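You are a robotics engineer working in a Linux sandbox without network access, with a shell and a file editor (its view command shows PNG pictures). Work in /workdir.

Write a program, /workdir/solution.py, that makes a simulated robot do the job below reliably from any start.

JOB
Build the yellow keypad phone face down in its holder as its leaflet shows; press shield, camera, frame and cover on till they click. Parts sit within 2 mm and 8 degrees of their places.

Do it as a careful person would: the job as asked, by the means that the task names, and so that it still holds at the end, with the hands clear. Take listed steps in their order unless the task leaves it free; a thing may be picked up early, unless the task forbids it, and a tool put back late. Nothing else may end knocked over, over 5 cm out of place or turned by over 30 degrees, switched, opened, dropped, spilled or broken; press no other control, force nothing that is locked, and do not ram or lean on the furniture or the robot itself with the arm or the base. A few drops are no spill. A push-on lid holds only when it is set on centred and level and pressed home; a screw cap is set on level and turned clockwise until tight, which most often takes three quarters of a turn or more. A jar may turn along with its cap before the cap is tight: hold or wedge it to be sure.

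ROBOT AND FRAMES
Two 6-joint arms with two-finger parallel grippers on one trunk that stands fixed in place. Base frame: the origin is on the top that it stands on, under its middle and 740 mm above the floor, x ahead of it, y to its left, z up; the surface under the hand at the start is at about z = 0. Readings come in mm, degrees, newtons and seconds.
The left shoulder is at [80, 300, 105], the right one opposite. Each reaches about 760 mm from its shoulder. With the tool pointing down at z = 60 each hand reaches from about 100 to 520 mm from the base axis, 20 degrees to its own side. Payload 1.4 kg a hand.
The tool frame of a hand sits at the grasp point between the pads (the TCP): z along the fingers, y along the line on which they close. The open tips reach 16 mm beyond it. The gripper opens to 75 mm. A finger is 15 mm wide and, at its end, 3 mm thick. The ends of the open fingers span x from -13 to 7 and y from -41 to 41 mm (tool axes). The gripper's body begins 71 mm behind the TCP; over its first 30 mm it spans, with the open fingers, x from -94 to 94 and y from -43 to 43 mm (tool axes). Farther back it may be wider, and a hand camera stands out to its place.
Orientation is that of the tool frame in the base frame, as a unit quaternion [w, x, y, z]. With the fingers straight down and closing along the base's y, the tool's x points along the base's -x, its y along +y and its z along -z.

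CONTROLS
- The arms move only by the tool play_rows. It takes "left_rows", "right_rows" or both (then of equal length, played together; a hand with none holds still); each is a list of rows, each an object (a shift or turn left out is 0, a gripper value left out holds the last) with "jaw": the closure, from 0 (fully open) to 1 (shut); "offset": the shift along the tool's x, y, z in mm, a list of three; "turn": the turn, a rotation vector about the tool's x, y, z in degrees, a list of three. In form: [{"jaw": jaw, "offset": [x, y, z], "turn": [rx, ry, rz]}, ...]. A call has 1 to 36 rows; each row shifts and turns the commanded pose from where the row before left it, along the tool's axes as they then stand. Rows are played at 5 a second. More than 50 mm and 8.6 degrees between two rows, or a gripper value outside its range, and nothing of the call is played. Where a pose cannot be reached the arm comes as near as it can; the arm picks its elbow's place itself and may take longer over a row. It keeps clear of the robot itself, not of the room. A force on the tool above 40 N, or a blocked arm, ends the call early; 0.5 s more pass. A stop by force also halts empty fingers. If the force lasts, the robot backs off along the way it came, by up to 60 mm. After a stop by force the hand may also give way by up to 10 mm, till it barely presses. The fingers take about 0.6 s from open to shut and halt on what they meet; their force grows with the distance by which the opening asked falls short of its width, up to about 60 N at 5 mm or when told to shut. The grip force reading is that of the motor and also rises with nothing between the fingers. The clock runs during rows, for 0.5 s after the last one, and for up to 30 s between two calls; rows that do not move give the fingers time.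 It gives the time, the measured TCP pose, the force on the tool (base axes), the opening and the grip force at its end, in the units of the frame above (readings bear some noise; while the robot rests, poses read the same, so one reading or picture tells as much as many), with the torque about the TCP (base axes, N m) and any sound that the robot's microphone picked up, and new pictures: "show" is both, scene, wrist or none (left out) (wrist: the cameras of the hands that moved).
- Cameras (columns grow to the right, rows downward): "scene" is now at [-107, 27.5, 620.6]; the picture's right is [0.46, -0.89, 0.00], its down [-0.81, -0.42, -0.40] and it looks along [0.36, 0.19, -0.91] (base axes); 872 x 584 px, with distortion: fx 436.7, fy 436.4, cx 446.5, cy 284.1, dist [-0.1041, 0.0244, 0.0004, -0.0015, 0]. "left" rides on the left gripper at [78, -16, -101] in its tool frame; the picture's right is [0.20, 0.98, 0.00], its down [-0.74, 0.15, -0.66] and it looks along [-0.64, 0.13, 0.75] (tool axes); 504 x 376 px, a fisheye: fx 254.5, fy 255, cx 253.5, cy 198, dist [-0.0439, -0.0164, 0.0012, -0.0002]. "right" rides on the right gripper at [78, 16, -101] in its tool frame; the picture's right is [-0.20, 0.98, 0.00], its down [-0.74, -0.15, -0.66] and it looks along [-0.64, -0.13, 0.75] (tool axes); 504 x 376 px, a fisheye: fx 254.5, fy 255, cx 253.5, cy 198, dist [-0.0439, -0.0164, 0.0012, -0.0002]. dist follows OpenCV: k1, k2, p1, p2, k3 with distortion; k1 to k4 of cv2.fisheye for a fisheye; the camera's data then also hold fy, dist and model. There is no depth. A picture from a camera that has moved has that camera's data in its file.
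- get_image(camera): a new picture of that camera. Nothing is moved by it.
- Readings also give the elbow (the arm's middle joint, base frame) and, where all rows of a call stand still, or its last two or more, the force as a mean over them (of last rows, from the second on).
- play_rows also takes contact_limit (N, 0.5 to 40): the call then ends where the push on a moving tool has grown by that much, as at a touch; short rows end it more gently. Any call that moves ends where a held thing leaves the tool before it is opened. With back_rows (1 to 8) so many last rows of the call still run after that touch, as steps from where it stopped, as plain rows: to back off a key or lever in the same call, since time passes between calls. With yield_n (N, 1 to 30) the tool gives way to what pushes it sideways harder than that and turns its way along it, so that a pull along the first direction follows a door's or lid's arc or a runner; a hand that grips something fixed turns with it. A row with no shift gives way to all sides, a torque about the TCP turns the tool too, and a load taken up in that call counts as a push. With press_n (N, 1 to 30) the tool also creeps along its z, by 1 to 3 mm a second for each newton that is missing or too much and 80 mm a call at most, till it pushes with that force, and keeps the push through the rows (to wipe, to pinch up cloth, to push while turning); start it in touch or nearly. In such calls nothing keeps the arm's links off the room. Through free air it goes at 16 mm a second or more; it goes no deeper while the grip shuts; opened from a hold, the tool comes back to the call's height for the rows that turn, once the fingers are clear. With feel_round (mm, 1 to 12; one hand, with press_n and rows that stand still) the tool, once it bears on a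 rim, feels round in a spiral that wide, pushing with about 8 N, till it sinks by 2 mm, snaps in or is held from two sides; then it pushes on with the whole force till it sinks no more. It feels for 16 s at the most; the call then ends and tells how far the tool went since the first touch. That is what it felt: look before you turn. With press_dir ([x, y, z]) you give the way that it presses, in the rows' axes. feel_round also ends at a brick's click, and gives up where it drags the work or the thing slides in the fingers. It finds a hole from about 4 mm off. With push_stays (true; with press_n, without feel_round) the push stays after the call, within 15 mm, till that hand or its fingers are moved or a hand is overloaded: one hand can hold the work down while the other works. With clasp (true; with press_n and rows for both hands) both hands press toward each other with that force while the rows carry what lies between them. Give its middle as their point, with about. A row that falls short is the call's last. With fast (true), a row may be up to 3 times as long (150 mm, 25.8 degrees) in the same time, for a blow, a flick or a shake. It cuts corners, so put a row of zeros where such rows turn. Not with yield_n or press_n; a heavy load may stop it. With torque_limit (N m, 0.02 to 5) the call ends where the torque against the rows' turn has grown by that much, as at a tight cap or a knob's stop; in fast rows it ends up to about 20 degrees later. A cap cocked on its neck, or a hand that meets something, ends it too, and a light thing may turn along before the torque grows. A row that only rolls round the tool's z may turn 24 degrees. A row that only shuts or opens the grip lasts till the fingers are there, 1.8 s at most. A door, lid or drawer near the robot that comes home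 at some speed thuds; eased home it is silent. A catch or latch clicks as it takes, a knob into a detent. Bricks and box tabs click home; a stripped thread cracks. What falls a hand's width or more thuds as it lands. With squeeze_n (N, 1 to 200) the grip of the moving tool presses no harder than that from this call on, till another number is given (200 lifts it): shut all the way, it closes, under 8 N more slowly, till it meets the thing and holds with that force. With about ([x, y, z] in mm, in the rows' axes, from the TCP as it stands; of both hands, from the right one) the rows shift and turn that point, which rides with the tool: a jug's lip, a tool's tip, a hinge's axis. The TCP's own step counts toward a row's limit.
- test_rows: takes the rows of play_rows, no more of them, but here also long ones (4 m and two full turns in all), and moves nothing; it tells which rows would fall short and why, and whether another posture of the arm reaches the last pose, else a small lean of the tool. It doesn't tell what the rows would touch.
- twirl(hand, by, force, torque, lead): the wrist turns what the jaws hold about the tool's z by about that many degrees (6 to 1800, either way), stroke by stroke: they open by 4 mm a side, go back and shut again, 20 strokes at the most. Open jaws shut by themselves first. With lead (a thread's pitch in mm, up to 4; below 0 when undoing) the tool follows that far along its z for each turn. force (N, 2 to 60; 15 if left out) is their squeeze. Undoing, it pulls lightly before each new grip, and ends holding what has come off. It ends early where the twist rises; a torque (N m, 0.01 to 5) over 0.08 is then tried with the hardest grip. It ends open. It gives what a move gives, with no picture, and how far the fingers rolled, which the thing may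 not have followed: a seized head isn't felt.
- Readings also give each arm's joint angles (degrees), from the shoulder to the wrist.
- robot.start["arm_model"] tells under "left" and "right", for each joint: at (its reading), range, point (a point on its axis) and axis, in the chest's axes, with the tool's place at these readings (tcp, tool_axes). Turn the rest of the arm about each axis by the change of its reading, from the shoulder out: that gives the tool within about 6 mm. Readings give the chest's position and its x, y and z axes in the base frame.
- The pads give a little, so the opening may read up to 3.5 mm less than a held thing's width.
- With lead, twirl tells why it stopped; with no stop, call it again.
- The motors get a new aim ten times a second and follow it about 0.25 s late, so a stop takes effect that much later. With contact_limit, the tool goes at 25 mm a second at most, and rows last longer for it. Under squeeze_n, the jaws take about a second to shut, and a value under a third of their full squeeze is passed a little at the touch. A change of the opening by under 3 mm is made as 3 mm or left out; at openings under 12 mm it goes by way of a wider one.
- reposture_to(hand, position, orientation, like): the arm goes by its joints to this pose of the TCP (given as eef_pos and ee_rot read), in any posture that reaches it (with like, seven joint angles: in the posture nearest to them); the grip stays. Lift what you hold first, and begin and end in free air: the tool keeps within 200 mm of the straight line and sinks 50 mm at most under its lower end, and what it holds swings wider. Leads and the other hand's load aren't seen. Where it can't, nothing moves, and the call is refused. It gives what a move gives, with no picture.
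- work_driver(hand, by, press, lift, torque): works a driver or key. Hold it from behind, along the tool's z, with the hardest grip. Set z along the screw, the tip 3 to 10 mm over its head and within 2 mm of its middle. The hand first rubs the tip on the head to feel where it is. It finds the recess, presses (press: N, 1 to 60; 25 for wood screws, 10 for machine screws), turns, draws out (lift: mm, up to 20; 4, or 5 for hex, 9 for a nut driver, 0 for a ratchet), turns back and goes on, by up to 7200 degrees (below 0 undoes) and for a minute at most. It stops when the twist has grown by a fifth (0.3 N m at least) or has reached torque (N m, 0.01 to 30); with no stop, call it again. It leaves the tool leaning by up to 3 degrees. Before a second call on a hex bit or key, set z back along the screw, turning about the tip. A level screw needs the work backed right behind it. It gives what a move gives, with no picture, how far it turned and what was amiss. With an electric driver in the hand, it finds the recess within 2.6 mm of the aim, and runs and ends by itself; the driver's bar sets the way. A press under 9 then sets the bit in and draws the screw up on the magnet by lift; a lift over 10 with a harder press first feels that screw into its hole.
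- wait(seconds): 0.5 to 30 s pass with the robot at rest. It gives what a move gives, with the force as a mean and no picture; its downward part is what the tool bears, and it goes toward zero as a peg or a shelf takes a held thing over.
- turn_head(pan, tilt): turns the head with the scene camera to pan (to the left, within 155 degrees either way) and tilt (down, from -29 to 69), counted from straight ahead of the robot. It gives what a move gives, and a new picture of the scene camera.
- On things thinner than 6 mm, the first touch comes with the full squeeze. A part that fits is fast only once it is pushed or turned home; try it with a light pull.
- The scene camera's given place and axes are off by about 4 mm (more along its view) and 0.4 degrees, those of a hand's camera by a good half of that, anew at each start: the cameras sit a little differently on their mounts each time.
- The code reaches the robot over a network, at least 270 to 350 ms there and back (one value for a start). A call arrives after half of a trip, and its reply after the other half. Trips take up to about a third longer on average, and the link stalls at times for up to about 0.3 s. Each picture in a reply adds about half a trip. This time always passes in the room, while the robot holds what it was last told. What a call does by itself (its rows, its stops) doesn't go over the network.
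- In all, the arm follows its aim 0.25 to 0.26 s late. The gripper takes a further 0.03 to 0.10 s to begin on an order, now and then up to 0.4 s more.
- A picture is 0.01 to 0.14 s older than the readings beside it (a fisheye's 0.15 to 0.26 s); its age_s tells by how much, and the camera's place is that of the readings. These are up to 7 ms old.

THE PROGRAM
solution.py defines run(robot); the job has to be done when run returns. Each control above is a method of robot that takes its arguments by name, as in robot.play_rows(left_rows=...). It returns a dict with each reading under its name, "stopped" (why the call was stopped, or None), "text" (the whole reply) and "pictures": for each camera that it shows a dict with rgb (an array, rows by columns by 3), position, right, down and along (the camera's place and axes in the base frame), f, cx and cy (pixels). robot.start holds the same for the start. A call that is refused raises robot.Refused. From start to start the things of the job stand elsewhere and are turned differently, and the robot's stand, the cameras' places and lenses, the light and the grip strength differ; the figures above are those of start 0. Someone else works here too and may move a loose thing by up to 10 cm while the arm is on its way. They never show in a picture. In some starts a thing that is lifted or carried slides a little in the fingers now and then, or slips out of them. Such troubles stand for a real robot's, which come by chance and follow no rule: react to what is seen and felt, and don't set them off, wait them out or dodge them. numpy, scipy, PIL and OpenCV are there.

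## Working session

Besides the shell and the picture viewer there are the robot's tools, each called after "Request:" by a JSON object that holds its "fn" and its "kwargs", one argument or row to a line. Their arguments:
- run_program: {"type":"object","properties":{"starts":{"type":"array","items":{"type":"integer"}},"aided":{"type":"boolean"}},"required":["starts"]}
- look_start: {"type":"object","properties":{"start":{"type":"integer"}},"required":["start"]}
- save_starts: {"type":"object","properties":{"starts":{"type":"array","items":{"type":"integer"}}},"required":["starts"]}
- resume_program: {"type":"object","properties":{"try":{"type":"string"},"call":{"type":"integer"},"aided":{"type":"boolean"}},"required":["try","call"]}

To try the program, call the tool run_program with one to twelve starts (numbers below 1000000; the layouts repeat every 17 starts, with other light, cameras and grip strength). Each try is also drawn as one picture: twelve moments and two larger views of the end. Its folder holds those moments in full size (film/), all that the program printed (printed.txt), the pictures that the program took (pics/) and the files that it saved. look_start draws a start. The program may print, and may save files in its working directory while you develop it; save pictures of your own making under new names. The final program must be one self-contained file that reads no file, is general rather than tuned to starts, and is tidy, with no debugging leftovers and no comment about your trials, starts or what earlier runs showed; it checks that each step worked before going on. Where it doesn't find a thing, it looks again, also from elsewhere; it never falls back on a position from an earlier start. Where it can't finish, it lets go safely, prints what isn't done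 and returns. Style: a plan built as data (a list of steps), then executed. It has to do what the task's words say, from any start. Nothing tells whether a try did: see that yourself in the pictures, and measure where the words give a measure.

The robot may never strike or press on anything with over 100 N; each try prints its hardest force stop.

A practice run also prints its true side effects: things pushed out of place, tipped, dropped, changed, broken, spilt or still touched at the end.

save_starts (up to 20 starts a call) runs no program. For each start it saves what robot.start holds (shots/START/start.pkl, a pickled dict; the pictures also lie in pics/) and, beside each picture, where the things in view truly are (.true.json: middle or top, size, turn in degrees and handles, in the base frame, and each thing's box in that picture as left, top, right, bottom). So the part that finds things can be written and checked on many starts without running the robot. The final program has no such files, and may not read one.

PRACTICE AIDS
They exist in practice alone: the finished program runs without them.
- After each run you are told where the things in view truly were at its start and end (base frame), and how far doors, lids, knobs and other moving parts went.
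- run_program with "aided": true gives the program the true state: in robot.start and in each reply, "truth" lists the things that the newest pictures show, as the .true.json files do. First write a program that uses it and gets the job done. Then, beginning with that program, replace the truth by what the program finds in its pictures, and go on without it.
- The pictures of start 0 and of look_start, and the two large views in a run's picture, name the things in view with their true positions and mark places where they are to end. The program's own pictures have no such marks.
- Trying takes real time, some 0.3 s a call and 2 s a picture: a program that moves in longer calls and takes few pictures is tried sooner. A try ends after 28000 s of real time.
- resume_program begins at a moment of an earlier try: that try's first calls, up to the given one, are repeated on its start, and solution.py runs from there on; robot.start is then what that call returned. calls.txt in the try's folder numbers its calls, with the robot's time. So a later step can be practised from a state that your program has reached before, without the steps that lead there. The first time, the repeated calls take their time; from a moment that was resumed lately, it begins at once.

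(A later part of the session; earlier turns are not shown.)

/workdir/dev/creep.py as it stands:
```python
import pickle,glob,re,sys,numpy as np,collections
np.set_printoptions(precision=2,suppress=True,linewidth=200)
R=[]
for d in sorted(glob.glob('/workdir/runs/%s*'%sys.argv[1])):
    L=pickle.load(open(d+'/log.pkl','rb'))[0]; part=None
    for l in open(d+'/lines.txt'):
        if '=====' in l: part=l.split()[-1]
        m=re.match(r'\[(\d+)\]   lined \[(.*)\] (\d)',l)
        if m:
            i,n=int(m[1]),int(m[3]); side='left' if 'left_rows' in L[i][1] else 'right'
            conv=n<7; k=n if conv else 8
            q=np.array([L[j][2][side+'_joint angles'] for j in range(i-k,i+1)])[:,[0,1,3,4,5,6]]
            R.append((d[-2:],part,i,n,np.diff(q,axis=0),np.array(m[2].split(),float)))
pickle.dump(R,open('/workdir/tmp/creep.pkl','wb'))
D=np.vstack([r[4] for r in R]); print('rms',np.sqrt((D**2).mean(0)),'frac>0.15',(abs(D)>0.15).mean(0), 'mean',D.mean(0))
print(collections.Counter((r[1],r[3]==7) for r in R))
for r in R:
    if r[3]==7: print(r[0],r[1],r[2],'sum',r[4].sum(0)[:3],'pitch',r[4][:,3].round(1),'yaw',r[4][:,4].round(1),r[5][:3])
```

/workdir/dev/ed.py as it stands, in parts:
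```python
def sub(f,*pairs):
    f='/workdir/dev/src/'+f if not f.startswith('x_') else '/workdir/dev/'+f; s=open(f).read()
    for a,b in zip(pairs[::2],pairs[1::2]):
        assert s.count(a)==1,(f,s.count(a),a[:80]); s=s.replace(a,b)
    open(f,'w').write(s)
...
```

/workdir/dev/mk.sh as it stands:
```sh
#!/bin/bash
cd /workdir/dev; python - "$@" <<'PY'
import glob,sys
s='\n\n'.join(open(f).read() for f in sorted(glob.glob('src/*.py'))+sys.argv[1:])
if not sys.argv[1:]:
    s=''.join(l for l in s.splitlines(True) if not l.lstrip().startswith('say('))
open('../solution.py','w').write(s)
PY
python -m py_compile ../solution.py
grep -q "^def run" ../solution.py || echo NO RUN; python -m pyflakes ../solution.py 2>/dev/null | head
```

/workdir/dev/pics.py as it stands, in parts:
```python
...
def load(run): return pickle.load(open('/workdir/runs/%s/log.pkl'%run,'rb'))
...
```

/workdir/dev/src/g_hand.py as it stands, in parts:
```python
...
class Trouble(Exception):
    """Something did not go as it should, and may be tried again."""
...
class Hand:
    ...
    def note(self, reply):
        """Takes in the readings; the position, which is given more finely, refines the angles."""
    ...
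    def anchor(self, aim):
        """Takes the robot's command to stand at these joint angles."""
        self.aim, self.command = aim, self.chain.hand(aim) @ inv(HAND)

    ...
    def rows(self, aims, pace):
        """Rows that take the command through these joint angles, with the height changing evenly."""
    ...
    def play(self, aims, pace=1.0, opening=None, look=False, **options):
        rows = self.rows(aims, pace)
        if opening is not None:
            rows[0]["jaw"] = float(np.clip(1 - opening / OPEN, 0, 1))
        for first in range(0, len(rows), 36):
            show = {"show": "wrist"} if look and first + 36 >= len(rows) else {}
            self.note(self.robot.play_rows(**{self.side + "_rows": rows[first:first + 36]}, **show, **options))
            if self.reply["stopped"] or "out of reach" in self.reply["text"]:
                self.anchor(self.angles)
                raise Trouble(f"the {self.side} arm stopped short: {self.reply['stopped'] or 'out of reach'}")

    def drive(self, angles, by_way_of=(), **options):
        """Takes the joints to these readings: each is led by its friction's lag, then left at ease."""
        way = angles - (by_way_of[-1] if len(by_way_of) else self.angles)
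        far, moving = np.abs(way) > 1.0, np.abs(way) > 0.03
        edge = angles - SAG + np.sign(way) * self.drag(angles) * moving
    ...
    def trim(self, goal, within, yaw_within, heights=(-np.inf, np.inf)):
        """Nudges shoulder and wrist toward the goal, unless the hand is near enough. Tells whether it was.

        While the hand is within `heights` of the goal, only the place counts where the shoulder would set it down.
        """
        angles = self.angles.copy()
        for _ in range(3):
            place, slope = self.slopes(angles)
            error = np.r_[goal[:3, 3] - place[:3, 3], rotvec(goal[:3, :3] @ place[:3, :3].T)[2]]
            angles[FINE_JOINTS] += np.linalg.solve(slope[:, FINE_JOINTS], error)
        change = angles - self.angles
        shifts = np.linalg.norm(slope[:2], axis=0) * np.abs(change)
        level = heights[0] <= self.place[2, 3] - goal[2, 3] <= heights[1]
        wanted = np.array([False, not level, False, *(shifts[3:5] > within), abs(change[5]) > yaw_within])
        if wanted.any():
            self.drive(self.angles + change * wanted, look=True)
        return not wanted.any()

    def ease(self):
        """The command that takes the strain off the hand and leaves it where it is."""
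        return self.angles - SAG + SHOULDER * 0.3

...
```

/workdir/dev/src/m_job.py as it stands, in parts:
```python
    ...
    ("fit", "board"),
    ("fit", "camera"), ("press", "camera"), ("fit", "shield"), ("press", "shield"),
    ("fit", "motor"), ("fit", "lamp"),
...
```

```bash
cd /workdir/dev; cp -r src src_038; cat > e_tmp.py <<'EOF'
from ed import *
sub('m_job.py','''("fit", "camera"), ("press", "camera"), ("fit", "shield"), ("press", "shield"),''','''("fit", "shield"), ("press", "shield"), ("fit", "camera"), ("press", "camera"),''')
sub('g_hand.py',
'''            self.note(self.robot.play_rows(**{self.side + "_rows": rows[first:first + 36]}, **show, **options))
            if self.reply["stopped"] or "out of reach" in self.reply["text"]:
                self.anchor(self.angles)
                raise Trouble(f"the {self.side} arm stopped short: {self.reply['stopped'] or 'out of reach'}")
''','''            try:
                self.note(self.robot.play_rows(**{self.side + "_rows": rows[first:first + 36]}, **show, **options))
                stopped = self.reply["stopped"] or ("out of reach" if "out of reach" in self.reply["text"] else None)
            except self.robot.Refused as refusal:
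                stopped = f"refused: {refusal}"
            if stopped:
                self.anchor(self.angles)
                raise Trouble(f"the {self.side} arm stopped short: {stopped}")
''',
'''        if wanted.any():
            self.drive(self.angles + change * wanted, look=True)
        return not wanted.any()
''','''        if wanted.any():
            before = self.angles
            self.drive(before + change * wanted, look=True)
            if np.isinf(heights[1]):        # in free air, a joint that creeps by itself has its command off to that side
                self.anchor(self.aim + np.clip(self.angles - before, -0.5, 0.5) * ~wanted)
        return not wanted.any()
''')
EOF
python e_tmp.py; ./mk.sh; awk 'length>120' ../solution.py; python - <<'EOF'
import pickle,numpy as np
R=pickle.load(open('/workdir/tmp/creep.pkl','rb'))
# does creep of base / elbow repeat from one trim to the next?
for j,n in ((0,'base'),(2,'elbow')):
    a=np.vstack([np.c_[r[4][1:-1,j],r[4][2:,j]] for r in R if len(r[4])>2])
    for lo,hi in ((0.05,0.15),(0.15,0.25),(0.25,2)):
        m=(abs(a[:,0])>lo)&(abs(a[:,0])<hi); print(n,lo,hi,m.sum(),'next move, same sign: %.3f'%(a[m,1]*np.sign(a[m,0])).mean())
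EOF
```

```text
            if np.isinf(heights[1]):        # in free air, a joint that creeps by itself has its command off to that side
base 0.05 0.15 234 next move, same sign: -0.026
base 0.15 0.25 33 next move, same sign: -0.058
base 0.25 2 1 next move, same sign: -0.100
elbow 0.05 0.15 105 next move, same sign: 0.003
elbow 0.15 0.25 30 next move, same sign: 0.090
elbow 0.25 2 22 next move, same sign: 0.127
```

```bash
cd /workdir/dev; cat > e_tmp.py <<'EOF'
from ed import *
sub('g_hand.py',
'''            if np.isinf(heights[1]):        # in free air, a joint that creeps by itself has its command off to that side
                self.anchor(self.aim + np.clip(self.angles - before, -0.5, 0.5) * ~wanted)
''','''            if np.isinf(heights[1]):        # in free air, a joint that creeps by itself is led by its command
                creep = np.clip(self.angles - before, -0.5, 0.5) * ~wanted
                self.anchor(self.aim + creep * (np.abs(creep) > 0.14))
''')
EOF
python e_tmp.py; ./mk.sh; awk 'length>120' ../solution.py; ./mk.sh x_dev.py
```

```text
(no output)
```

Request:
{"fn": "run_program", "kwargs": {
  "starts": [73,74,75,76,77,78,79,80,81,82,83,84],
  "aided": true
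}}

```text
start 73: the program ran to its end; ended at 1598 s after 544 calls; force stops 0; side effects: none; picture: runs/039_start73/film.png
truly, at the start (base frame, mm): front shell middle [218.0, 36.0, 18.0], turned -100.0 degrees; rubber keypad middle [264.0, -170.0, 16.0], turned -90.0 degrees; display module middle [125.0, -135.0, 2.0], turned -56.0 degrees; blue earpiece middle [242.0, -247.0, 15.0], turned -90.0 degrees; circuit board middle [232.0, 120.0, 15.0], turned -100.0 degrees; torch lamp middle [189.0, -299.0, 2.0], turned -135.0 degrees; vibration motor middle [392.0, -248.0, 16.0], turned -90.0 degrees; ringer speaker middle [432.0, -248.0, 15.0], turned -90.0 degrees; sim card middle [470.0, -248.0, 13.0], turned -90.0 degrees; green battery middle [432.0, -171.0, 16.0], turned -90.0 degrees; shield can middle [252.0, -270.0, 8.0], turned 86.0 degrees; square camera middle [317.0, -248.0, 15.0], turned -90.0 degrees; inner frame middle [247.0, 205.0, 18.0], turned -100.0 degrees; battery cover middle [261.0, 290.0, 17.0], turned -100.0 degrees; clamp nut middle [315.0, -355.0, 12.0], turned -90.0 degrees; small parts rack middle [354.0, -206.0, 7.0], turned -90.0 degrees
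truly, at the end (base frame, mm): front shell middle [345.0, -80.0, 27.0], turned -90.0 degrees; inner frame middle [345.0, -80.0, 31.0], turned -90.0 degrees; battery cover middle [345.0, -80.0, 35.0], turned -90.0 degrees; microscope camera middle [245.0, -420.0, 21.0], turned -90.0 degrees; collar middle [240.0, -492.0, 6.0], turned -90.0 degrees; spacer tube middle [305.0, -492.0, 23.0], turned -90.0 degrees; zoom lens middle [330.0, -422.0, 48.0], turned -90.0 degrees; sim tray packet middle [305.0, 425.0, 14.0], turned -15.0 degrees; lamp bracket middle [297.0, -573.0, 10.0], turned -90.0 degrees; adapter ring middle [240.0, -348.0, 12.0], turned -90.0 degrees; dimmer knob middle [365.0, -492.0, 9.0], turned -90.0 degrees; clamp nut middle [315.0, -355.0, 12.0], turned -90.0 degrees; screen bracket middle [425.0, -514.0, 9.0], turned -90.0 degrees; microscope base middle [330.0, -720.0, 20.0], turned -90.0 degrees; solder paste middle [535.0, -415.0, 20.0], turned -90.0 degrees; small parts rack middle [354.0, -206.0, 7.0], turned -90.0 degrees
calls 545 troubles 2

start 74: the program ran to its end; ended at 1486 s after 460 calls; force stops 0; side effects: none; picture: runs/039_start74/film.png
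truly, at the start (base frame, mm): front shell middle [416.0, -39.0, 18.0], turned -92.0 degrees; rubber keypad middle [283.0, -230.0, 16.0], turned -91.0 degrees; display module middle [122.0, -184.0, 2.0], turned -43.0 degrees; blue earpiece middle [260.0, -307.0, 15.0], turned -91.0 degrees; circuit board middle [418.0, 47.0, 15.0], turned -92.0 degrees; torch lamp middle [408.0, 9.0, 8.0], turned 17.0 degrees; vibration motor middle [410.0, -309.0, 16.0], turned -91.0 degrees; ringer speaker middle [450.0, -309.0, 15.0], turned -91.0 degrees; sim card middle [488.0, -310.0, 13.0], turned -91.0 degrees; green battery middle [451.0, -232.0, 16.0], turned -91.0 degrees; shield can middle [483.0, -332.0, 8.0], turned -36.0 degrees; square camera middle [335.0, -308.0, 15.0], turned -91.0 degrees; inner frame middle [420.0, 133.0, 18.0], turned -92.0 degrees; battery cover middle [423.0, 219.0, 17.0], turned -92.0 degrees; small parts rack middle [372.0, -266.0, 7.0], turned -91.0 degrees; sim tray packet middle [305.0, 375.0, 14.0], turned -15.0 degrees
truly, at the end (base frame, mm): front shell middle [345.0, -130.0, 27.0], turned -90.0 degrees; inner frame middle [345.0, -130.0, 31.0], turned -90.0 degrees; battery cover middle [345.0, -130.0, 35.0], turned -90.0 degrees; microscope camera middle [245.0, -470.0, 21.0], turned -90.0 degrees; zoom lens middle [330.0, -472.0, 48.0], turned -90.0 degrees; collar middle [240.0, -542.0, 6.0], turned -90.0 degrees; spacer tube middle [305.0, -542.0, 23.0], turned -90.0 degrees; adapter ring middle [240.0, -398.0, 12.0], turned -90.0 degrees; clamp nut middle [315.0, -405.0, 12.0], turned -90.0 degrees; sim tray packet middle [305.0, 375.0, 14.0], turned -15.0 degrees; dimmer knob middle [365.0, -542.0, 9.0], turned -90.0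 degrees; lamp bracket middle [297.0, -623.0, 10.0], turned -90.0 degrees; screen bracket middle [425.0, -564.0, 9.0], turned -90.0 degrees; small parts rack middle [372.0, -266.0, 7.0], turned -91.0 degrees; solder paste middle [535.0, -465.0, 20.0], turned -90.0 degrees; microscope base middle [330.0, -770.0, 20.0], turned -90.0 degrees
calls 461 troubles 1

start 75: the program ran to its end; ended at 1854 s after 638 calls; force stops 0; side effects: none; picture: runs/039_start75/film.png
truly, at the start (base frame, mm): front shell middle [302.0, 115.0, 18.0], turned -70.0 degrees; rubber keypad middle [275.0, -130.0, 16.0], turned -90.0 degrees; display module middle [180.0, -50.0, 2.0], turned 91.0 degrees; blue earpiece middle [253.0, -207.0, 15.0], turned -90.0 degrees; circuit board middle [273.0, 196.0, 15.0], turned -70.0 degrees; torch lamp middle [446.0, 8.0, 2.0], turned -40.0 degrees; vibration motor middle [403.0, -207.0, 16.0], turned -90.0 degrees; ringer speaker middle [443.0, -207.0, 15.0], turned -90.0 degrees; sim card middle [481.0, -207.0, 13.0], turned -90.0 degrees; green battery middle [443.0, -130.0, 16.0], turned -90.0 degrees; shield can middle [496.0, 28.0, 2.0], turned 4.0 degrees; square camera middle [328.0, -207.0, 15.0], turned -90.0 degrees; inner frame middle [244.0, 277.0, 18.0], turned -70.0 degrees; battery cover middle [215.0, 358.0, 17.0], turned -70.0 degrees; zoom lens middle [330.0, -372.0, 48.0], turned -90.0 degrees; clamp nut middle [315.0, -305.0, 12.0], turned -90.0 degrees
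truly, at the end (base frame, mm): front shell middle [345.0, -30.0, 27.0], turned -90.0 degrees; inner frame middle [345.0, -30.0, 31.0], turned -90.0 degrees; battery cover middle [345.0, -30.0, 35.0], turned -90.0 degrees; collar middle [240.0, -442.0, 6.0], turned -90.0 degrees; spacer tube middle [305.0, -442.0, 23.0], turned -90.0 degrees; sim tray packet middle [305.0, 475.0, 14.0], turned -15.0 degrees; microscope camera middle [245.0, -370.0, 21.0], turned -90.0 degrees; lamp bracket middle [297.0, -523.0, 10.0], turned -90.0 degrees; zoom lens middle [330.0, -372.0, 48.0], turned -90.0 degrees; dimmer knob middle [365.0, -442.0, 9.0], turned -90.0 degrees; adapter ring middle [240.0, -298.0, 12.0], turned -90.0 degrees; clamp nut middle [315.0, -305.0, 12.0], turned -90.0 degrees; screen bracket middle [425.0, -464.0, 9.0], turned -90.0 degrees; microscope base middle [330.0, -670.0, 20.0], turned -90.0 degrees; housing rack middle [258.0, 237.0, 7.0], turned -70.0 degrees; solder paste middle [535.0, -365.0, 20.0], turned -90.0 degrees
calls 639 troubles 0

start 76: the program ran to its end; ended at 1626 s after 531 calls; force stops 0; side effects: none; picture: runs/039_start76/film.png
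truly, at the start (base frame, mm): front shell middle [259.0, -18.0, 18.0], turned -79.0 degrees; rubber keypad middle [290.0, -231.0, 16.0], turned -98.0 degrees; display module middle [374.0, -263.0, 14.0], turned 117.0 degrees; blue earpiece middle [258.0, -304.0, 15.0], turned -98.0 degrees; circuit board middle [242.0, 66.0, 15.0], turned -79.0 degrees; torch lamp middle [489.0, -120.0, 2.0], turned -32.0 degrees; vibration motor middle [406.0, -324.0, 16.0], turned -98.0 degrees; ringer speaker middle [446.0, -330.0, 15.0], turned -98.0 degrees; sim card middle [484.0, -335.0, 13.0], turned -98.0 degrees; green battery middle [456.0, -254.0, 16.0], turned -98.0 degrees; shield can middle [471.0, -354.0, 11.0], turned 1.0 degrees; square camera middle [332.0, -314.0, 15.0], turned -98.0 degrees; inner frame middle [225.0, 151.0, 18.0], turned -79.0 degrees; battery cover middle [208.0, 235.0, 17.0], turned -79.0 degrees; small parts rack middle [374.0, -278.0, 7.0], turned -98.0 degrees; sim tray packet middle [305.0, 375.0, 14.0], turned -15.0 degrees
truly, at the end (base frame, mm): front shell middle [345.0, -130.0, 27.0], turned -90.0 degrees; circuit board middle [344.0, -129.0, 29.0], turned -90.0 degrees; green battery middle [335.0, -130.0, 34.0], turned -90.0 degrees; inner frame middle [345.0, -130.0, 31.0], turned -90.0 degrees; battery cover middle [345.0, -130.0, 35.0], turned -90.0 degrees; microscope camera middle [245.0, -470.0, 21.0], turned -90.0 degrees; zoom lens middle [330.0, -472.0, 48.0], turned -90.0 degrees; spacer tube middle [305.0, -542.0, 23.0], turned -90.0 degrees; collar middle [240.0, -542.0, 6.0], turned -90.0 degrees; adapter ring middle [240.0, -398.0, 12.0], turned -90.0 degrees; clamp nut middle [315.0, -405.0, 12.0], turned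 -90.0 degrees; sim tray packet middle [305.0, 375.0, 14.0], turned -15.0 degrees; dimmer knob middle [365.0, -542.0, 9.0], turned -90.0 degrees; lamp bracket middle [297.0, -623.0, 10.0], turned -90.0 degrees; screen bracket middle [425.0, -564.0, 9.0], turned -90.0 degrees; small parts rack middle [374.0, -278.0, 7.0], turned -98.0 degrees
calls 532 troubles 2

start 77: the program ran to its end; ended at 1590 s after 469 calls; force stops 0; side effects: none; picture: runs/039_start77/film.png
truly, at the start (base frame, mm): front shell middle [411.0, 99.0, 18.0], turned -86.0 degrees; rubber keypad middle [174.0, -121.0, 16.0], turned -93.0 degrees; display module middle [224.0, 34.0, 2.0], turned -152.0 degrees; blue earpiece middle [149.0, -197.0, 15.0], turned -93.0 degrees; circuit board middle [405.0, 185.0, 15.0], turned -86.0 degrees; torch lamp middle [445.0, -80.0, 2.0], turned 87.0 degrees; vibration motor middle [299.0, -203.0, 16.0], turned -93.0 degrees; ringer speaker middle [338.0, -205.0, 15.0], turned -93.0 degrees; sim card middle [376.0, -207.0, 13.0], turned -93.0 degrees; green battery middle [342.0, -128.0, 16.0], turned -93.0 degrees; shield can middle [486.0, -42.0, 2.0], turned 74.0 degrees; square camera middle [224.0, -200.0, 15.0], turned -93.0 degrees; inner frame middle [398.0, 271.0, 18.0], turned -86.0 degrees; battery cover middle [392.0, 357.0, 17.0], turned -86.0 degrees; housing rack middle [402.0, 228.0, 7.0], turned -86.0 degrees; zoom lens middle [330.0, -372.0, 48.0], turned -90.0 degrees
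truly, at the end (base frame, mm): front shell middle [345.0, -30.0, 27.0], turned -90.0 degrees; inner frame middle [345.0, -30.0, 31.0], turned -91.0 degrees; battery cover middle [345.0, -30.0, 35.0], turned -91.0 degrees; collar middle [240.0, -442.0, 6.0], turned -90.0 degrees; spacer tube middle [305.0, -442.0, 23.0], turned -90.0 degrees; sim tray packet middle [305.0, 475.0, 14.0], turned -15.0 degrees; microscope camera middle [245.0, -370.0, 21.0], turned -90.0 degrees; lamp bracket middle [297.0, -523.0, 10.0], turned -90.0 degrees; zoom lens middle [330.0, -372.0, 48.0], turned -90.0 degrees; dimmer knob middle [365.0, -442.0, 9.0], turned -90.0 degrees; adapter ring middle [240.0, -298.0, 12.0], turned -90.0 degrees; clamp nut middle [315.0, -305.0, 12.0], turned -90.0 degrees; screen bracket middle [425.0, -464.0, 9.0], turned -90.0 degrees; microscope base middle [330.0, -670.0, 20.0], turned -90.0 degrees; housing rack middle [402.0, 228.0, 7.0], turned -86.0 degrees; solder paste middle [535.0, -365.0, 20.0], turned -90.0 degrees
calls 470 troubles 1

start 78: the program ran to its end; ended at 1273 s after 389 calls; force stops 0; side effects: none; picture: runs/039_start78/film.png
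truly, at the start (base frame, mm): front shell middle [324.0, 299.0, 18.0], turned -100.0 degrees; rubber keypad middle [265.0, 42.0, 16.0], turned -88.0 degrees; display module middle [156.0, 266.0, 2.0], turned 23.0 degrees; blue earpiece middle [246.0, -36.0, 15.0], turned -88.0 degrees; circuit board middle [339.0, 384.0, 15.0], turned -100.0 degrees; torch lamp middle [228.0, -54.0, 8.0], turned -1.0 degrees; vibration motor middle [396.0, -30.0, 16.0], turned -88.0 degrees; ringer speaker middle [436.0, -29.0, 15.0], turned -88.0 degrees; sim card middle [474.0, -28.0, 13.0], turned -88.0 degrees; green battery middle [433.0, 48.0, 16.0], turned -88.0 degrees; shield can middle [122.0, 89.0, 2.0], turned 2.0 degrees; square camera middle [321.0, -33.0, 15.0], turned -88.0 degrees; inner frame middle [354.0, 469.0, 18.0], turned -100.0 degrees; battery cover middle [369.0, 553.0, 17.0], turned -100.0 degrees; screen bracket middle [425.0, -264.0, 9.0], turned -90.0 degrees; dimmer knob middle [365.0, -242.0, 9.0], turned -90.0 degrees
truly, at the end (base frame, mm): front shell middle [345.0, 170.0, 27.0], turned -90.0 degrees; inner frame middle [345.0, 170.0, 31.0], turned -90.0 degrees; battery cover middle [345.0, 170.0, 35.0], turned -90.0 degrees; microscope base middle [330.0, -470.0, 20.0], turned -90.0 degrees; housing rack middle [347.0, 426.0, 7.0], turned -100.0 degrees; focus arm middle [296.0, -612.0, 20.0], turned -90.0 degrees; lamp bracket middle [297.0, -323.0, 10.0], turned -90.0 degrees; ring light middle [430.0, -612.0, 11.0], turned -90.0 degrees; spacer tube middle [305.0, -242.0, 23.0], turned -90.0 degrees; collar middle [240.0, -242.0, 6.0], turned -90.0 degrees; dimmer knob middle [365.0, -242.0, 9.0], turned -90.0 degrees; screen bracket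 middle [425.0, -264.0, 9.0], turned -90.0 degrees; microscope camera middle [245.0, -170.0, 21.0], turned -90.0 degrees; zoom lens middle [330.0, -172.0, 48.0], turned -90.0 degrees; microscope parts rack middle [352.0, -765.0, 11.0], turned -90.0 degrees; microscope leaflet middle [614.0, -450.0, 133.0], turned -90.0 degrees
calls 390 troubles 2

start 79: the program ran to its end; ended at 1390 s after 420 calls; force stops 0; side effects: none; picture: runs/039_start79/film.png
truly, at the start (base frame, mm): front shell middle [386.0, 108.0, 18.0], turned -84.0 degrees; rubber keypad middle [277.0, -144.0, 16.0], turned -82.0 degrees; display module middle [480.0, -18.0, 2.0], turned 47.0 degrees; blue earpiece middle [266.0, -224.0, 15.0], turned -82.0 degrees; circuit board middle [378.0, 194.0, 15.0], turned -84.0 degrees; torch lamp middle [186.0, -78.0, 2.0], turned 144.0 degrees; vibration motor middle [414.0, -203.0, 16.0], turned -82.0 degrees; ringer speaker middle [454.0, -198.0, 15.0], turned -82.0 degrees; sim card middle [492.0, -193.0, 13.0], turned -82.0 degrees; green battery middle [443.0, -122.0, 16.0], turned -82.0 degrees; shield can middle [241.0, 109.0, 2.0], turned 115.0 degrees; square camera middle [340.0, -214.0, 15.0], turned -82.0 degrees; inner frame middle [369.0, 279.0, 18.0], turned -84.0 degrees; battery cover middle [360.0, 365.0, 17.0], turned -84.0 degrees; zoom lens middle [330.0, -372.0, 48.0], turned -90.0 degrees; housing rack middle [373.0, 237.0, 7.0], turned -84.0 degrees
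truly, at the end (base frame, mm): front shell middle [345.0, -30.0, 27.0], turned -90.0 degrees; inner frame middle [345.0, -30.0, 31.0], turned -90.0 degrees; battery cover middle [345.0, -30.0, 35.0], turned -90.0 degrees; collar middle [240.0, -442.0, 6.0], turned -90.0 degrees; spacer tube middle [305.0, -442.0, 23.0], turned -90.0 degrees; sim tray packet middle [305.0, 475.0, 14.0], turned -15.0 degrees; lamp bracket middle [297.0, -523.0, 10.0], turned -90.0 degrees; microscope camera middle [245.0, -370.0, 21.0], turned -90.0 degrees; zoom lens middle [330.0, -372.0, 48.0], turned -90.0 degrees; dimmer knob middle [365.0, -442.0, 9.0], turned -90.0 degrees; adapter ring middle [240.0, -298.0, 12.0], turned -90.0 degrees; clamp nut middle [315.0, -305.0, 12.0], turned -90.0 degrees; screen bracket middle [425.0, -464.0, 9.0], turned -90.0 degrees; microscope base middle [330.0, -670.0, 20.0], turned -90.0 degrees; housing rack middle [373.0, 237.0, 7.0], turned -84.0 degrees; solder paste middle [535.0, -365.0, 20.0], turned -90.0 degrees
calls 421 troubles 1

start 80: the program ran to its end; ended at 1435 s after 487 calls; force stops 0; side effects: none; picture: runs/039_start80/film.png
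truly, at the start (base frame, mm): front shell middle [248.0, -8.0, 18.0], turned -87.0 degrees; rubber keypad middle [275.0, -230.0, 16.0], turned -90.0 degrees; display module middle [414.0, -402.0, 2.0], turned 174.0 degrees; blue earpiece middle [253.0, -307.0, 15.0], turned -90.0 degrees; circuit board middle [244.0, 77.0, 15.0], turned -87.0 degrees; torch lamp middle [169.0, -113.0, 2.0], turned 22.0 degrees; vibration motor middle [403.0, -307.0, 16.0], turned -90.0 degrees; ringer speaker middle [443.0, -307.0, 15.0], turned -90.0 degrees; sim card middle [481.0, -307.0, 13.0], turned -90.0 degrees; green battery middle [443.0, -230.0, 16.0], turned -90.0 degrees; shield can middle [445.0, -92.0, 2.0], turned -63.0 degrees; square camera middle [328.0, -307.0, 15.0], turned -90.0 degrees; inner frame middle [239.0, 163.0, 18.0], turned -87.0 degrees; battery cover middle [235.0, 249.0, 17.0], turned -87.0 degrees; small parts rack middle [365.0, -265.0, 7.0], turned -90.0 degrees; sim tray packet middle [305.0, 375.0, 14.0], turned -15.0 degrees
truly, at the end (base frame, mm): front shell middle [345.0, -130.0, 27.0], turned -90.0 degrees; circuit board middle [345.0, -130.0, 29.0], turned -90.0 degrees; green battery middle [336.0, -130.0, 34.0], turned -90.0 degrees; inner frame middle [345.0, -130.0, 31.0], turned -90.0 degrees; battery cover middle [345.0, -130.0, 35.0], turned -90.0 degrees; microscope camera middle [245.0, -470.0, 21.0], turned -90.0 degrees; zoom lens middle [330.0, -472.0, 48.0], turned -90.0 degrees; collar middle [240.0, -542.0, 6.0], turned -90.0 degrees; spacer tube middle [305.0, -542.0, 23.0], turned -90.0 degrees; adapter ring middle [240.0, -398.0, 12.0], turned -90.0 degrees; clamp nut middle [315.0, -405.0, 12.0], turned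 -90.0 degrees; sim tray packet middle [305.0, 375.0, 14.0], turned -15.0 degrees; dimmer knob middle [365.0, -542.0, 9.0], turned -90.0 degrees; lamp bracket middle [297.0, -623.0, 10.0], turned -90.0 degrees; screen bracket middle [425.0, -564.0, 9.0], turned -90.0 degrees; small parts rack middle [365.0, -265.0, 7.0], turned -90.0 degrees
calls 488 troubles 1

start 81: the program ran to its end; ended at 1326 s after 395 calls; force stops 0; side effects: none; picture: runs/039_start81/film.png
truly, at the start (base frame, mm): front shell middle [295.0, 268.0, 18.0], turned -86.0 degrees; rubber keypad middle [204.0, 52.0, 16.0], turned -86.0 degrees; display module middle [466.0, 289.0, 2.0], turned 165.0 degrees; blue earpiece middle [188.0, -27.0, 15.0], turned -86.0 degrees; circuit board middle [289.0, 353.0, 15.0], turned -86.0 degrees; torch lamp middle [290.0, 19.0, 8.0], turned -111.0 degrees; vibration motor middle [337.0, -17.0, 16.0], turned -86.0 degrees; ringer speaker middle [377.0, -14.0, 15.0], turned -86.0 degrees; sim card middle [415.0, -11.0, 13.0], turned -86.0 degrees; green battery middle [372.0, 63.0, 16.0], turned -86.0 degrees; shield can middle [406.0, -118.0, 2.0], turned 31.0 degrees; square camera middle [262.0, -22.0, 15.0], turned -86.0 degrees; inner frame middle [284.0, 439.0, 18.0], turned -86.0 degrees; battery cover middle [278.0, 525.0, 17.0], turned -86.0 degrees; screen bracket middle [425.0, -264.0, 9.0], turned -90.0 degrees; dimmer knob middle [365.0, -242.0, 9.0], turned -90.0 degrees
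truly, at the end (base frame, mm): front shell middle [345.0, 170.0, 27.0], turned -90.0 degrees; inner frame middle [345.0, 170.0, 31.0], turned -90.0 degrees; battery cover middle [345.0, 170.0, 35.0], turned -90.0 degrees; microscope base middle [330.0, -470.0, 20.0], turned -90.0 degrees; housing rack middle [286.0, 396.0, 7.0], turned -86.0 degrees; focus arm middle [296.0, -612.0, 20.0], turned -90.0 degrees; lamp bracket middle [297.0, -323.0, 10.0], turned -90.0 degrees; ring light middle [430.0, -612.0, 11.0], turned -90.0 degrees; spacer tube middle [305.0, -242.0, 23.0], turned -90.0 degrees; collar middle [240.0, -242.0, 6.0], turned -90.0 degrees; dimmer knob middle [365.0, -242.0, 9.0], turned -90.0 degrees; screen bracket middle [425.0, -264.0, 9.0], turned -90.0 degrees; microscope camera middle [245.0, -170.0, 21.0], turned -90.0 degrees; zoom lens middle [330.0, -172.0, 48.0], turned -90.0 degrees; microscope parts rack middle [352.0, -765.0, 11.0], turned -90.0 degrees; microscope leaflet middle [614.0, -450.0, 133.0], turned -90.0 degrees
calls 396 troubles 1

start 82: the program ran to its end; ended at 1746 s after 537 calls; force stops 0; side effects: none; picture: runs/039_start82/film.png
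truly, at the start (base frame, mm): front shell middle [214.0, 11.0, 18.0], turned -101.0 degrees; rubber keypad middle [277.0, -222.0, 16.0], turned -95.0 degrees; display module middle [407.0, 33.0, 2.0], turned -98.0 degrees; blue earpiece middle [248.0, -297.0, 15.0], turned -95.0 degrees; circuit board middle [230.0, 95.0, 15.0], turned -101.0 degrees; vibration motor middle [398.0, -310.0, 16.0], turned -95.0 degrees; ringer speaker middle [438.0, -313.0, 15.0], turned -95.0 degrees; sim card middle [476.0, -317.0, 13.0], turned -95.0 degrees; green battery middle [445.0, -237.0, 16.0], turned -95.0 degrees; shield can middle [416.0, -377.0, 2.0], turned -29.0 degrees; square camera middle [323.0, -303.0, 15.0], turned -95.0 degrees; inner frame middle [246.0, 180.0, 18.0], turned -101.0 degrees; battery cover middle [262.0, 264.0, 17.0], turned -101.0 degrees; small parts rack middle [364.0, -265.0, 7.0], turned -95.0 degrees; sim tray packet middle [305.0, 375.0, 14.0], turned -15.0 degrees; clamp nut middle [315.0, -405.0, 12.0], turned -90.0 degrees
truly, at the end (base frame, mm): front shell middle [345.0, -130.0, 27.0], turned -90.0 degrees; green battery middle [335.0, -130.0, 34.0], turned -90.0 degrees; inner frame middle [345.0, -130.0, 31.0], turned -90.0 degrees; battery cover middle [345.0, -130.0, 35.0], turned -90.0 degrees; microscope camera middle [245.0, -470.0, 21.0], turned -90.0 degrees; zoom lens middle [330.0, -472.0, 48.0], turned -90.0 degrees; spacer tube middle [305.0, -542.0, 23.0], turned -90.0 degrees; collar middle [240.0, -542.0, 6.0], turned -90.0 degrees; adapter ring middle [240.0, -398.0, 12.0], turned -90.0 degrees; clamp nut middle [315.0, -405.0, 12.0], turned -90.0 degrees; sim tray packet middle [305.0, 375.0, 14.0], turned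 -15.0 degrees; dimmer knob middle [365.0, -542.0, 9.0], turned -90.0 degrees; lamp bracket middle [297.0, -623.0, 10.0], turned -90.0 degrees; screen bracket middle [425.0, -564.0, 9.0], turned -90.0 degrees; small parts rack middle [364.0, -265.0, 7.0], turned -95.0 degrees; solder paste middle [535.0, -465.0, 20.0], turned -90.0 degrees
calls 538 troubles 1

start 83: the program ran to its end; ended at 1488 s after 457 calls; force stops 0; side effects: none; picture: runs/039_start83/film.png
truly, at the start (base frame, mm): front shell middle [256.0, -31.0, 18.0], turned -93.0 degrees; rubber keypad middle [288.0, -230.0, 16.0], turned -91.0 degrees; display module middle [164.0, -205.0, 2.0], turned -173.0 degrees; blue earpiece middle [265.0, -307.0, 15.0], turned -91.0 degrees; circuit board middle [260.0, 55.0, 15.0], turned -93.0 degrees; vibration motor middle [415.0, -309.0, 16.0], turned -91.0 degrees; ringer speaker middle [455.0, -310.0, 15.0], turned -91.0 degrees; sim card middle [493.0, -311.0, 13.0], turned -91.0 degrees; green battery middle [456.0, -233.0, 16.0], turned -91.0 degrees; shield can middle [388.0, -77.0, 2.0], turned 13.0 degrees; square camera middle [340.0, -308.0, 15.0], turned -91.0 degrees; inner frame middle [265.0, 141.0, 18.0], turned -93.0 degrees; battery cover middle [269.0, 227.0, 17.0], turned -93.0 degrees; small parts rack middle [378.0, -267.0, 7.0], turned -91.0 degrees; sim tray packet middle [305.0, 375.0, 14.0], turned -15.0 degrees; clamp nut middle [315.0, -405.0, 12.0], turned -90.0 degrees
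truly, at the end (base frame, mm): front shell middle [345.0, -130.0, 27.0], turned -90.0 degrees; green battery middle [336.0, -130.0, 34.0], turned -90.0 degrees; inner frame middle [345.0, -130.0, 31.0], turned -90.0 degrees; battery cover middle [345.0, -130.0, 35.0], turned -90.0 degrees; microscope camera middle [245.0, -470.0, 21.0], turned -90.0 degrees; zoom lens middle [330.0, -472.0, 48.0], turned -90.0 degrees; collar middle [240.0, -542.0, 6.0], turned -90.0 degrees; spacer tube middle [305.0, -542.0, 23.0], turned -90.0 degrees; adapter ring middle [240.0, -398.0, 12.0], turned -90.0 degrees; clamp nut middle [315.0, -405.0, 12.0], turned -90.0 degrees; sim tray packet middle [305.0, 375.0, 14.0], turned -15.0 degrees; dimmer knob middle [365.0, -542.0, 9.0], turned -90.0 degrees; lamp bracket middle [297.0, -623.0, 10.0], turned -90.0 degrees; screen bracket middle [425.0, -564.0, 9.0], turned -90.0 degrees; small parts rack middle [378.0, -267.0, 7.0], turned -91.0 degrees; solder paste middle [535.0, -465.0, 20.0], turned -90.0 degrees
calls 458 troubles 1

start 84: the program ran to its end; ended at 1558 s after 451 calls; force stops 0; side effects: none; picture: runs/039_start84/film.png
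truly, at the start (base frame, mm): front shell middle [367.0, 93.0, 18.0], turned -94.0 degrees; rubber keypad middle [275.0, -130.0, 16.0], turned -90.0 degrees; display module middle [390.0, -301.0, 2.0], turned 111.0 degrees; blue earpiece middle [253.0, -207.0, 15.0], turned -90.0 degrees; circuit board middle [374.0, 179.0, 15.0], turned -94.0 degrees; torch lamp middle [288.0, 29.0, 2.0], turned -23.0 degrees; vibration motor middle [403.0, -207.0, 16.0], turned -90.0 degrees; ringer speaker middle [443.0, -207.0, 15.0], turned -90.0 degrees; sim card middle [481.0, -207.0, 13.0], turned -90.0 degrees; green battery middle [443.0, -130.0, 16.0], turned -90.0 degrees; shield can middle [226.0, 48.0, 2.0], turned 112.0 degrees; square camera middle [328.0, -207.0, 15.0], turned -90.0 degrees; inner frame middle [381.0, 264.0, 18.0], turned -94.0 degrees; battery cover middle [387.0, 350.0, 17.0], turned -94.0 degrees; zoom lens middle [330.0, -372.0, 48.0], turned -90.0 degrees; housing rack middle [377.0, 221.0, 7.0], turned -94.0 degrees
truly, at the end (base frame, mm): front shell middle [345.0, -30.0, 27.0], turned -90.0 degrees; inner frame middle [345.0, -30.0, 31.0], turned -90.0 degrees; battery cover middle [345.0, -30.0, 35.0], turned -90.0 degrees; collar middle [240.0, -442.0, 6.0], turned -90.0 degrees; spacer tube middle [305.0, -442.0, 23.0], turned -90.0 degrees; sim tray packet middle [305.0, 475.0, 14.0], turned -15.0 degrees; microscope camera middle [245.0, -370.0, 21.0], turned -90.0 degrees; lamp bracket middle [297.0, -523.0, 10.0], turned -90.0 degrees; zoom lens middle [330.0, -372.0, 48.0], turned -90.0 degrees; dimmer knob middle [365.0, -442.0, 9.0], turned -90.0 degrees; adapter ring middle [240.0, -298.0, 12.0], turned -90.0 degrees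; clamp nut middle [315.0, -305.0, 12.0], turned -90.0 degrees; screen bracket middle [425.0, -464.0, 9.0], turned -90.0 degrees; microscope base middle [330.0, -670.0, 20.0], turned -90.0 degrees; housing rack middle [377.0, 221.0, 7.0], turned -94.0 degrees; solder paste middle [535.0, -365.0, 20.0], turned -90.0 degrees
calls 452 troubles 0
```

```bash
cd /workdir; for d in runs/039_start*; do echo "== $d $(grep -c PRESSED.*True $d/lines.txt) snaps; $(grep -c Stopped $d/printed.txt)"; grep -v "   see" $d/lines.txt | awk '/=====/{st=$3" "$4} /TROUBLE/{if($3!="None")print "   ",st,$0} /RESULT/{for(i=1;i<=NF;i++)if($i=="misfit"&&$(i+1)>1)print "   ",$0}' | cut -c1-170; done; cd dev; python - <<'EOF'
import pickle,glob,numpy as np
np.set_printoptions(precision=1,suppress=True,linewidth=200)
seat={'front shell':(0,0,360),'blue earpiece':(0,55.9,180),'rubber keypad':(0,-31.9,360),'display module':(0,21.1,360),'circuit board':(0,0,360),'square camera':(0,53.1,90),'shield can':(7,33.1,180),'vibration motor':(-16,33,180),'torch lamp':(-16,53.1,90),'sim card':(0,-10,360),'ringer speaker':(2,-52,180),'inner frame':(0,0,360),'green battery':(0,-9,360),'battery cover':(0,0,360)}
W={k:[] for k in seat}
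for d in sorted(glob.glob('/workdir/runs/039*')):
    L=pickle.load(open(d+'/log.pkl','rb'))[0]; T={}
    for n,k,o in L: T.update({t['name']:t for t in o.get('truth') or []})
    hy=min((170,-30,-80,-130),key=lambda y:abs(y-T['front shell']['centre'][1]))
    for k,(x,y,s) in seat.items():
        t=T[k]; W[k].append((t['centre'][0]-345-y,t['centre'][1]-hy+x,t['centre'][2],(t['yaw']+90+s/2)%s-s/2,t['tilt'],t['yaw']))
for k,v in W.items():
    v=np.array(v); print(f'{k:16s} max|dxy|',abs(v[:,:2]).max(0),'z',sorted(set(v[:,2].tolist())),'max dyaw',abs(v[:,3]).max(),'tilt',v[:,4].max(),'yaws',sorted(set((np.round(v[:,5]/90)*90).tolist())))
EOF
python creep.py 039 | head -1;  grep -h "lined" ../runs/039*/lines.txt | awk '{print $NF}' | sort | uniq -c | tr '\n' ' '
```

```text
== runs/039_start73 4 snaps; 0
    fit camera [214] TROUBLE the fingers did not close on the camera
== runs/039_start74 4 snaps; 0
== runs/039_start75 4 snaps; 0
    [315] RESULT motor [ 0.15  1.16  1.84  1.93 -8.39 -0.15] misfit 4.35 3 [[379.0, -13.0, 33.0], [30.0, 36.0], -89.0, 3]
    [396] RESULT motor [-0.23  0.09  0.62  4.8  -1.59  1.41] misfit 1.14 3 [[378.0, -13.0, 32.0], [29.0, 35.0], -88.0, 5]
== runs/039_start76 4 snaps; 0
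    fit lamp [291] TROUBLE the right arm stopped short: out of reach
== runs/039_start77 4 snaps; 0
== runs/039_start78 4 snaps; 0
    fit display [100] TROUBLE the left arm stopped short: out of reach
== runs/039_start79 4 snaps; 0
    fit keypad [79] TROUBLE the right arm stopped short: stopped in row 7 (right hand): the held thing left the tool; the commanded pose is now the measured one
== runs/039_start80 4 snaps; 0
    [321] RESULT speaker [-0.36 -1.24  0.96 -4.98  0.03 -0.39] misfit 1.96 3 [[292.0, -132.0, 32.0], [29.0, 36.0], -91.0, 7]
== runs/039_start81 4 snaps; 0
== runs/039_start82 4 snaps; 0
    [331] RESULT lamp [ 0.    1.19  1.07  6.65  1.74 -3.09] misfit 4.43 3 [[398.0, -116.0, 32.0], [29.0, 35.0], 175.0, 15]
== runs/039_start83 4 snaps; 0
== runs/039_start84 4 snaps; 0
front shell      max|dxy| [0. 0.] z [27.0] max dyaw 0.0 tilt 0.0 yaws [-90.0]
blue earpiece    max|dxy| [0.9 1. ] z [25.0] max dyaw 0.0 tilt 0.0 yaws [-90.0]
rubber keypad    max|dxy| [1.1 0. ] z [25.0] max dyaw 0.0 tilt 0.0 yaws [-90.0]
display module   max|dxy| [1.1 1. ] z [25.0] max dyaw 0.0 tilt 0.0 yaws [-90.0]
circuit board    max|dxy| [1. 1.] z [29.0] max dyaw 0.0 tilt 0.0 yaws [-90.0]
square camera    max|dxy| [1.1 1. ] z [31.0] max dyaw 1.0 tilt 0.0 yaws [-90.0, 0.0]
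shield can       max|dxy| [1.1 1. ] z [31.0] max dyaw 1.0 tilt 0.0 yaws [-90.0, 90.0]
vibration motor  max|dxy| [1. 1.] z [31.0] max dyaw 1.0 tilt 0.0 yaws [-90.0]
torch lamp       max|dxy| [1.1 1. ] z [31.0] max dyaw 2.0 tilt 0.0 yaws [-90.0, 0.0, 90.0]
sim card         max|dxy| [1. 1.] z [29.0] max dyaw 0.0 tilt 0.0 yaws [-90.0]
ringer speaker   max|dxy| [1. 1.] z [31.0] max dyaw 0.0 tilt 0.0 yaws [-90.0]
inner frame      max|dxy| [0. 0.] z [31.0] max dyaw 1.0 tilt 0.0 yaws [-90.0]
green battery    max|dxy| [1. 0.] z [34.0] max dyaw 1.0 tilt 0.0 yaws [-90.0]
battery cover    max|dxy| [0. 0.] z [35.0] max dyaw 1.0 tilt 0.0 yaws [-90.0]
rms [0.09 0.14 0.1  0.27 0.18 0.07] frac>0.15 [0.08 0.01 0.08 0.49 0.28 0.03] mean [-0.    0.   -0.01  0.01  0.01 -0.  ]
     12 0      29 1      44 2      32 3      34 4      24 5      16 6      40 7 
```

```bash
cd /workdir/dev; ./mk.sh; cd /workdir; wc solution.py; python3 -m py_compile solution.py && echo ok; grep -n "print(\|open(\|say(" solution.py; md5sum solution.py; head -60 solution.py
```

```text
  2301  14843 117011 solution.py
ok
2299:            print(f"Stopped: {trouble}. Not done:", ", ".join(" ".join(step) for step in PLAN[index:]))
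5f41f216fb5fc9d1fcbaa29bd80238d8  solution.py
"""Builds the yellow keypad phone face down in its holder, in the order of its leaflet.

Drawn models of the parts are aligned with the cameras' pictures. A Kalman filter holds the poses of all
things together with the errors of the arms' readings, so each look also calibrates the arm that took it.
Lengths are in mm, angles in degrees and forces in N.
"""
import contextlib
import copy
import functools
import itertools
from collections import Counter, deque
from dataclasses import dataclass, replace

import cv2
import numpy as np
from scipy.spatial.transform import Rotation


# ---------------------------------------------------------------- geometry


def turn(axis, degrees):
    """Rotation matrix about a named axis or a unit vector."""
    vector = np.eye(3)["xyz".index(axis)] if isinstance(axis, str) else np.asarray(axis, float)
    return cv2.Rodrigues(vector * np.radians(degrees))[0]


def rotvec(rotation):
    """Rotation vector in degrees."""
    return Rotation.from_matrix(rotation).as_rotvec(degrees=True)


def pose(position=(0, 0, 0), rotation=None):
    matrix = np.eye(4)
    matrix[:3, 3] = position
    if rotation is not None:
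        matrix[:3, :3] = rotation
    return matrix


def flat(x, y, z, yaw=0.0):
    """A level pose."""
    return pose((x, y, z), turn("z", yaw))


def raised(place, rise):
    return pose((0, 0, rise)) @ place


def inv(matrix):
    return pose(-matrix[:3, :3].T @ matrix[:3, 3], matrix[:3, :3].T)


def carry(matrix, points):
    return np.asarray(points, float) @ matrix[:3, :3].T + matrix[:3, 3]


def nudge(step):
    """The pose of a small step: shift in mm, then rotation vector in degrees."""
    return pose(step[:3], turn(step[3:], 1.0))
```

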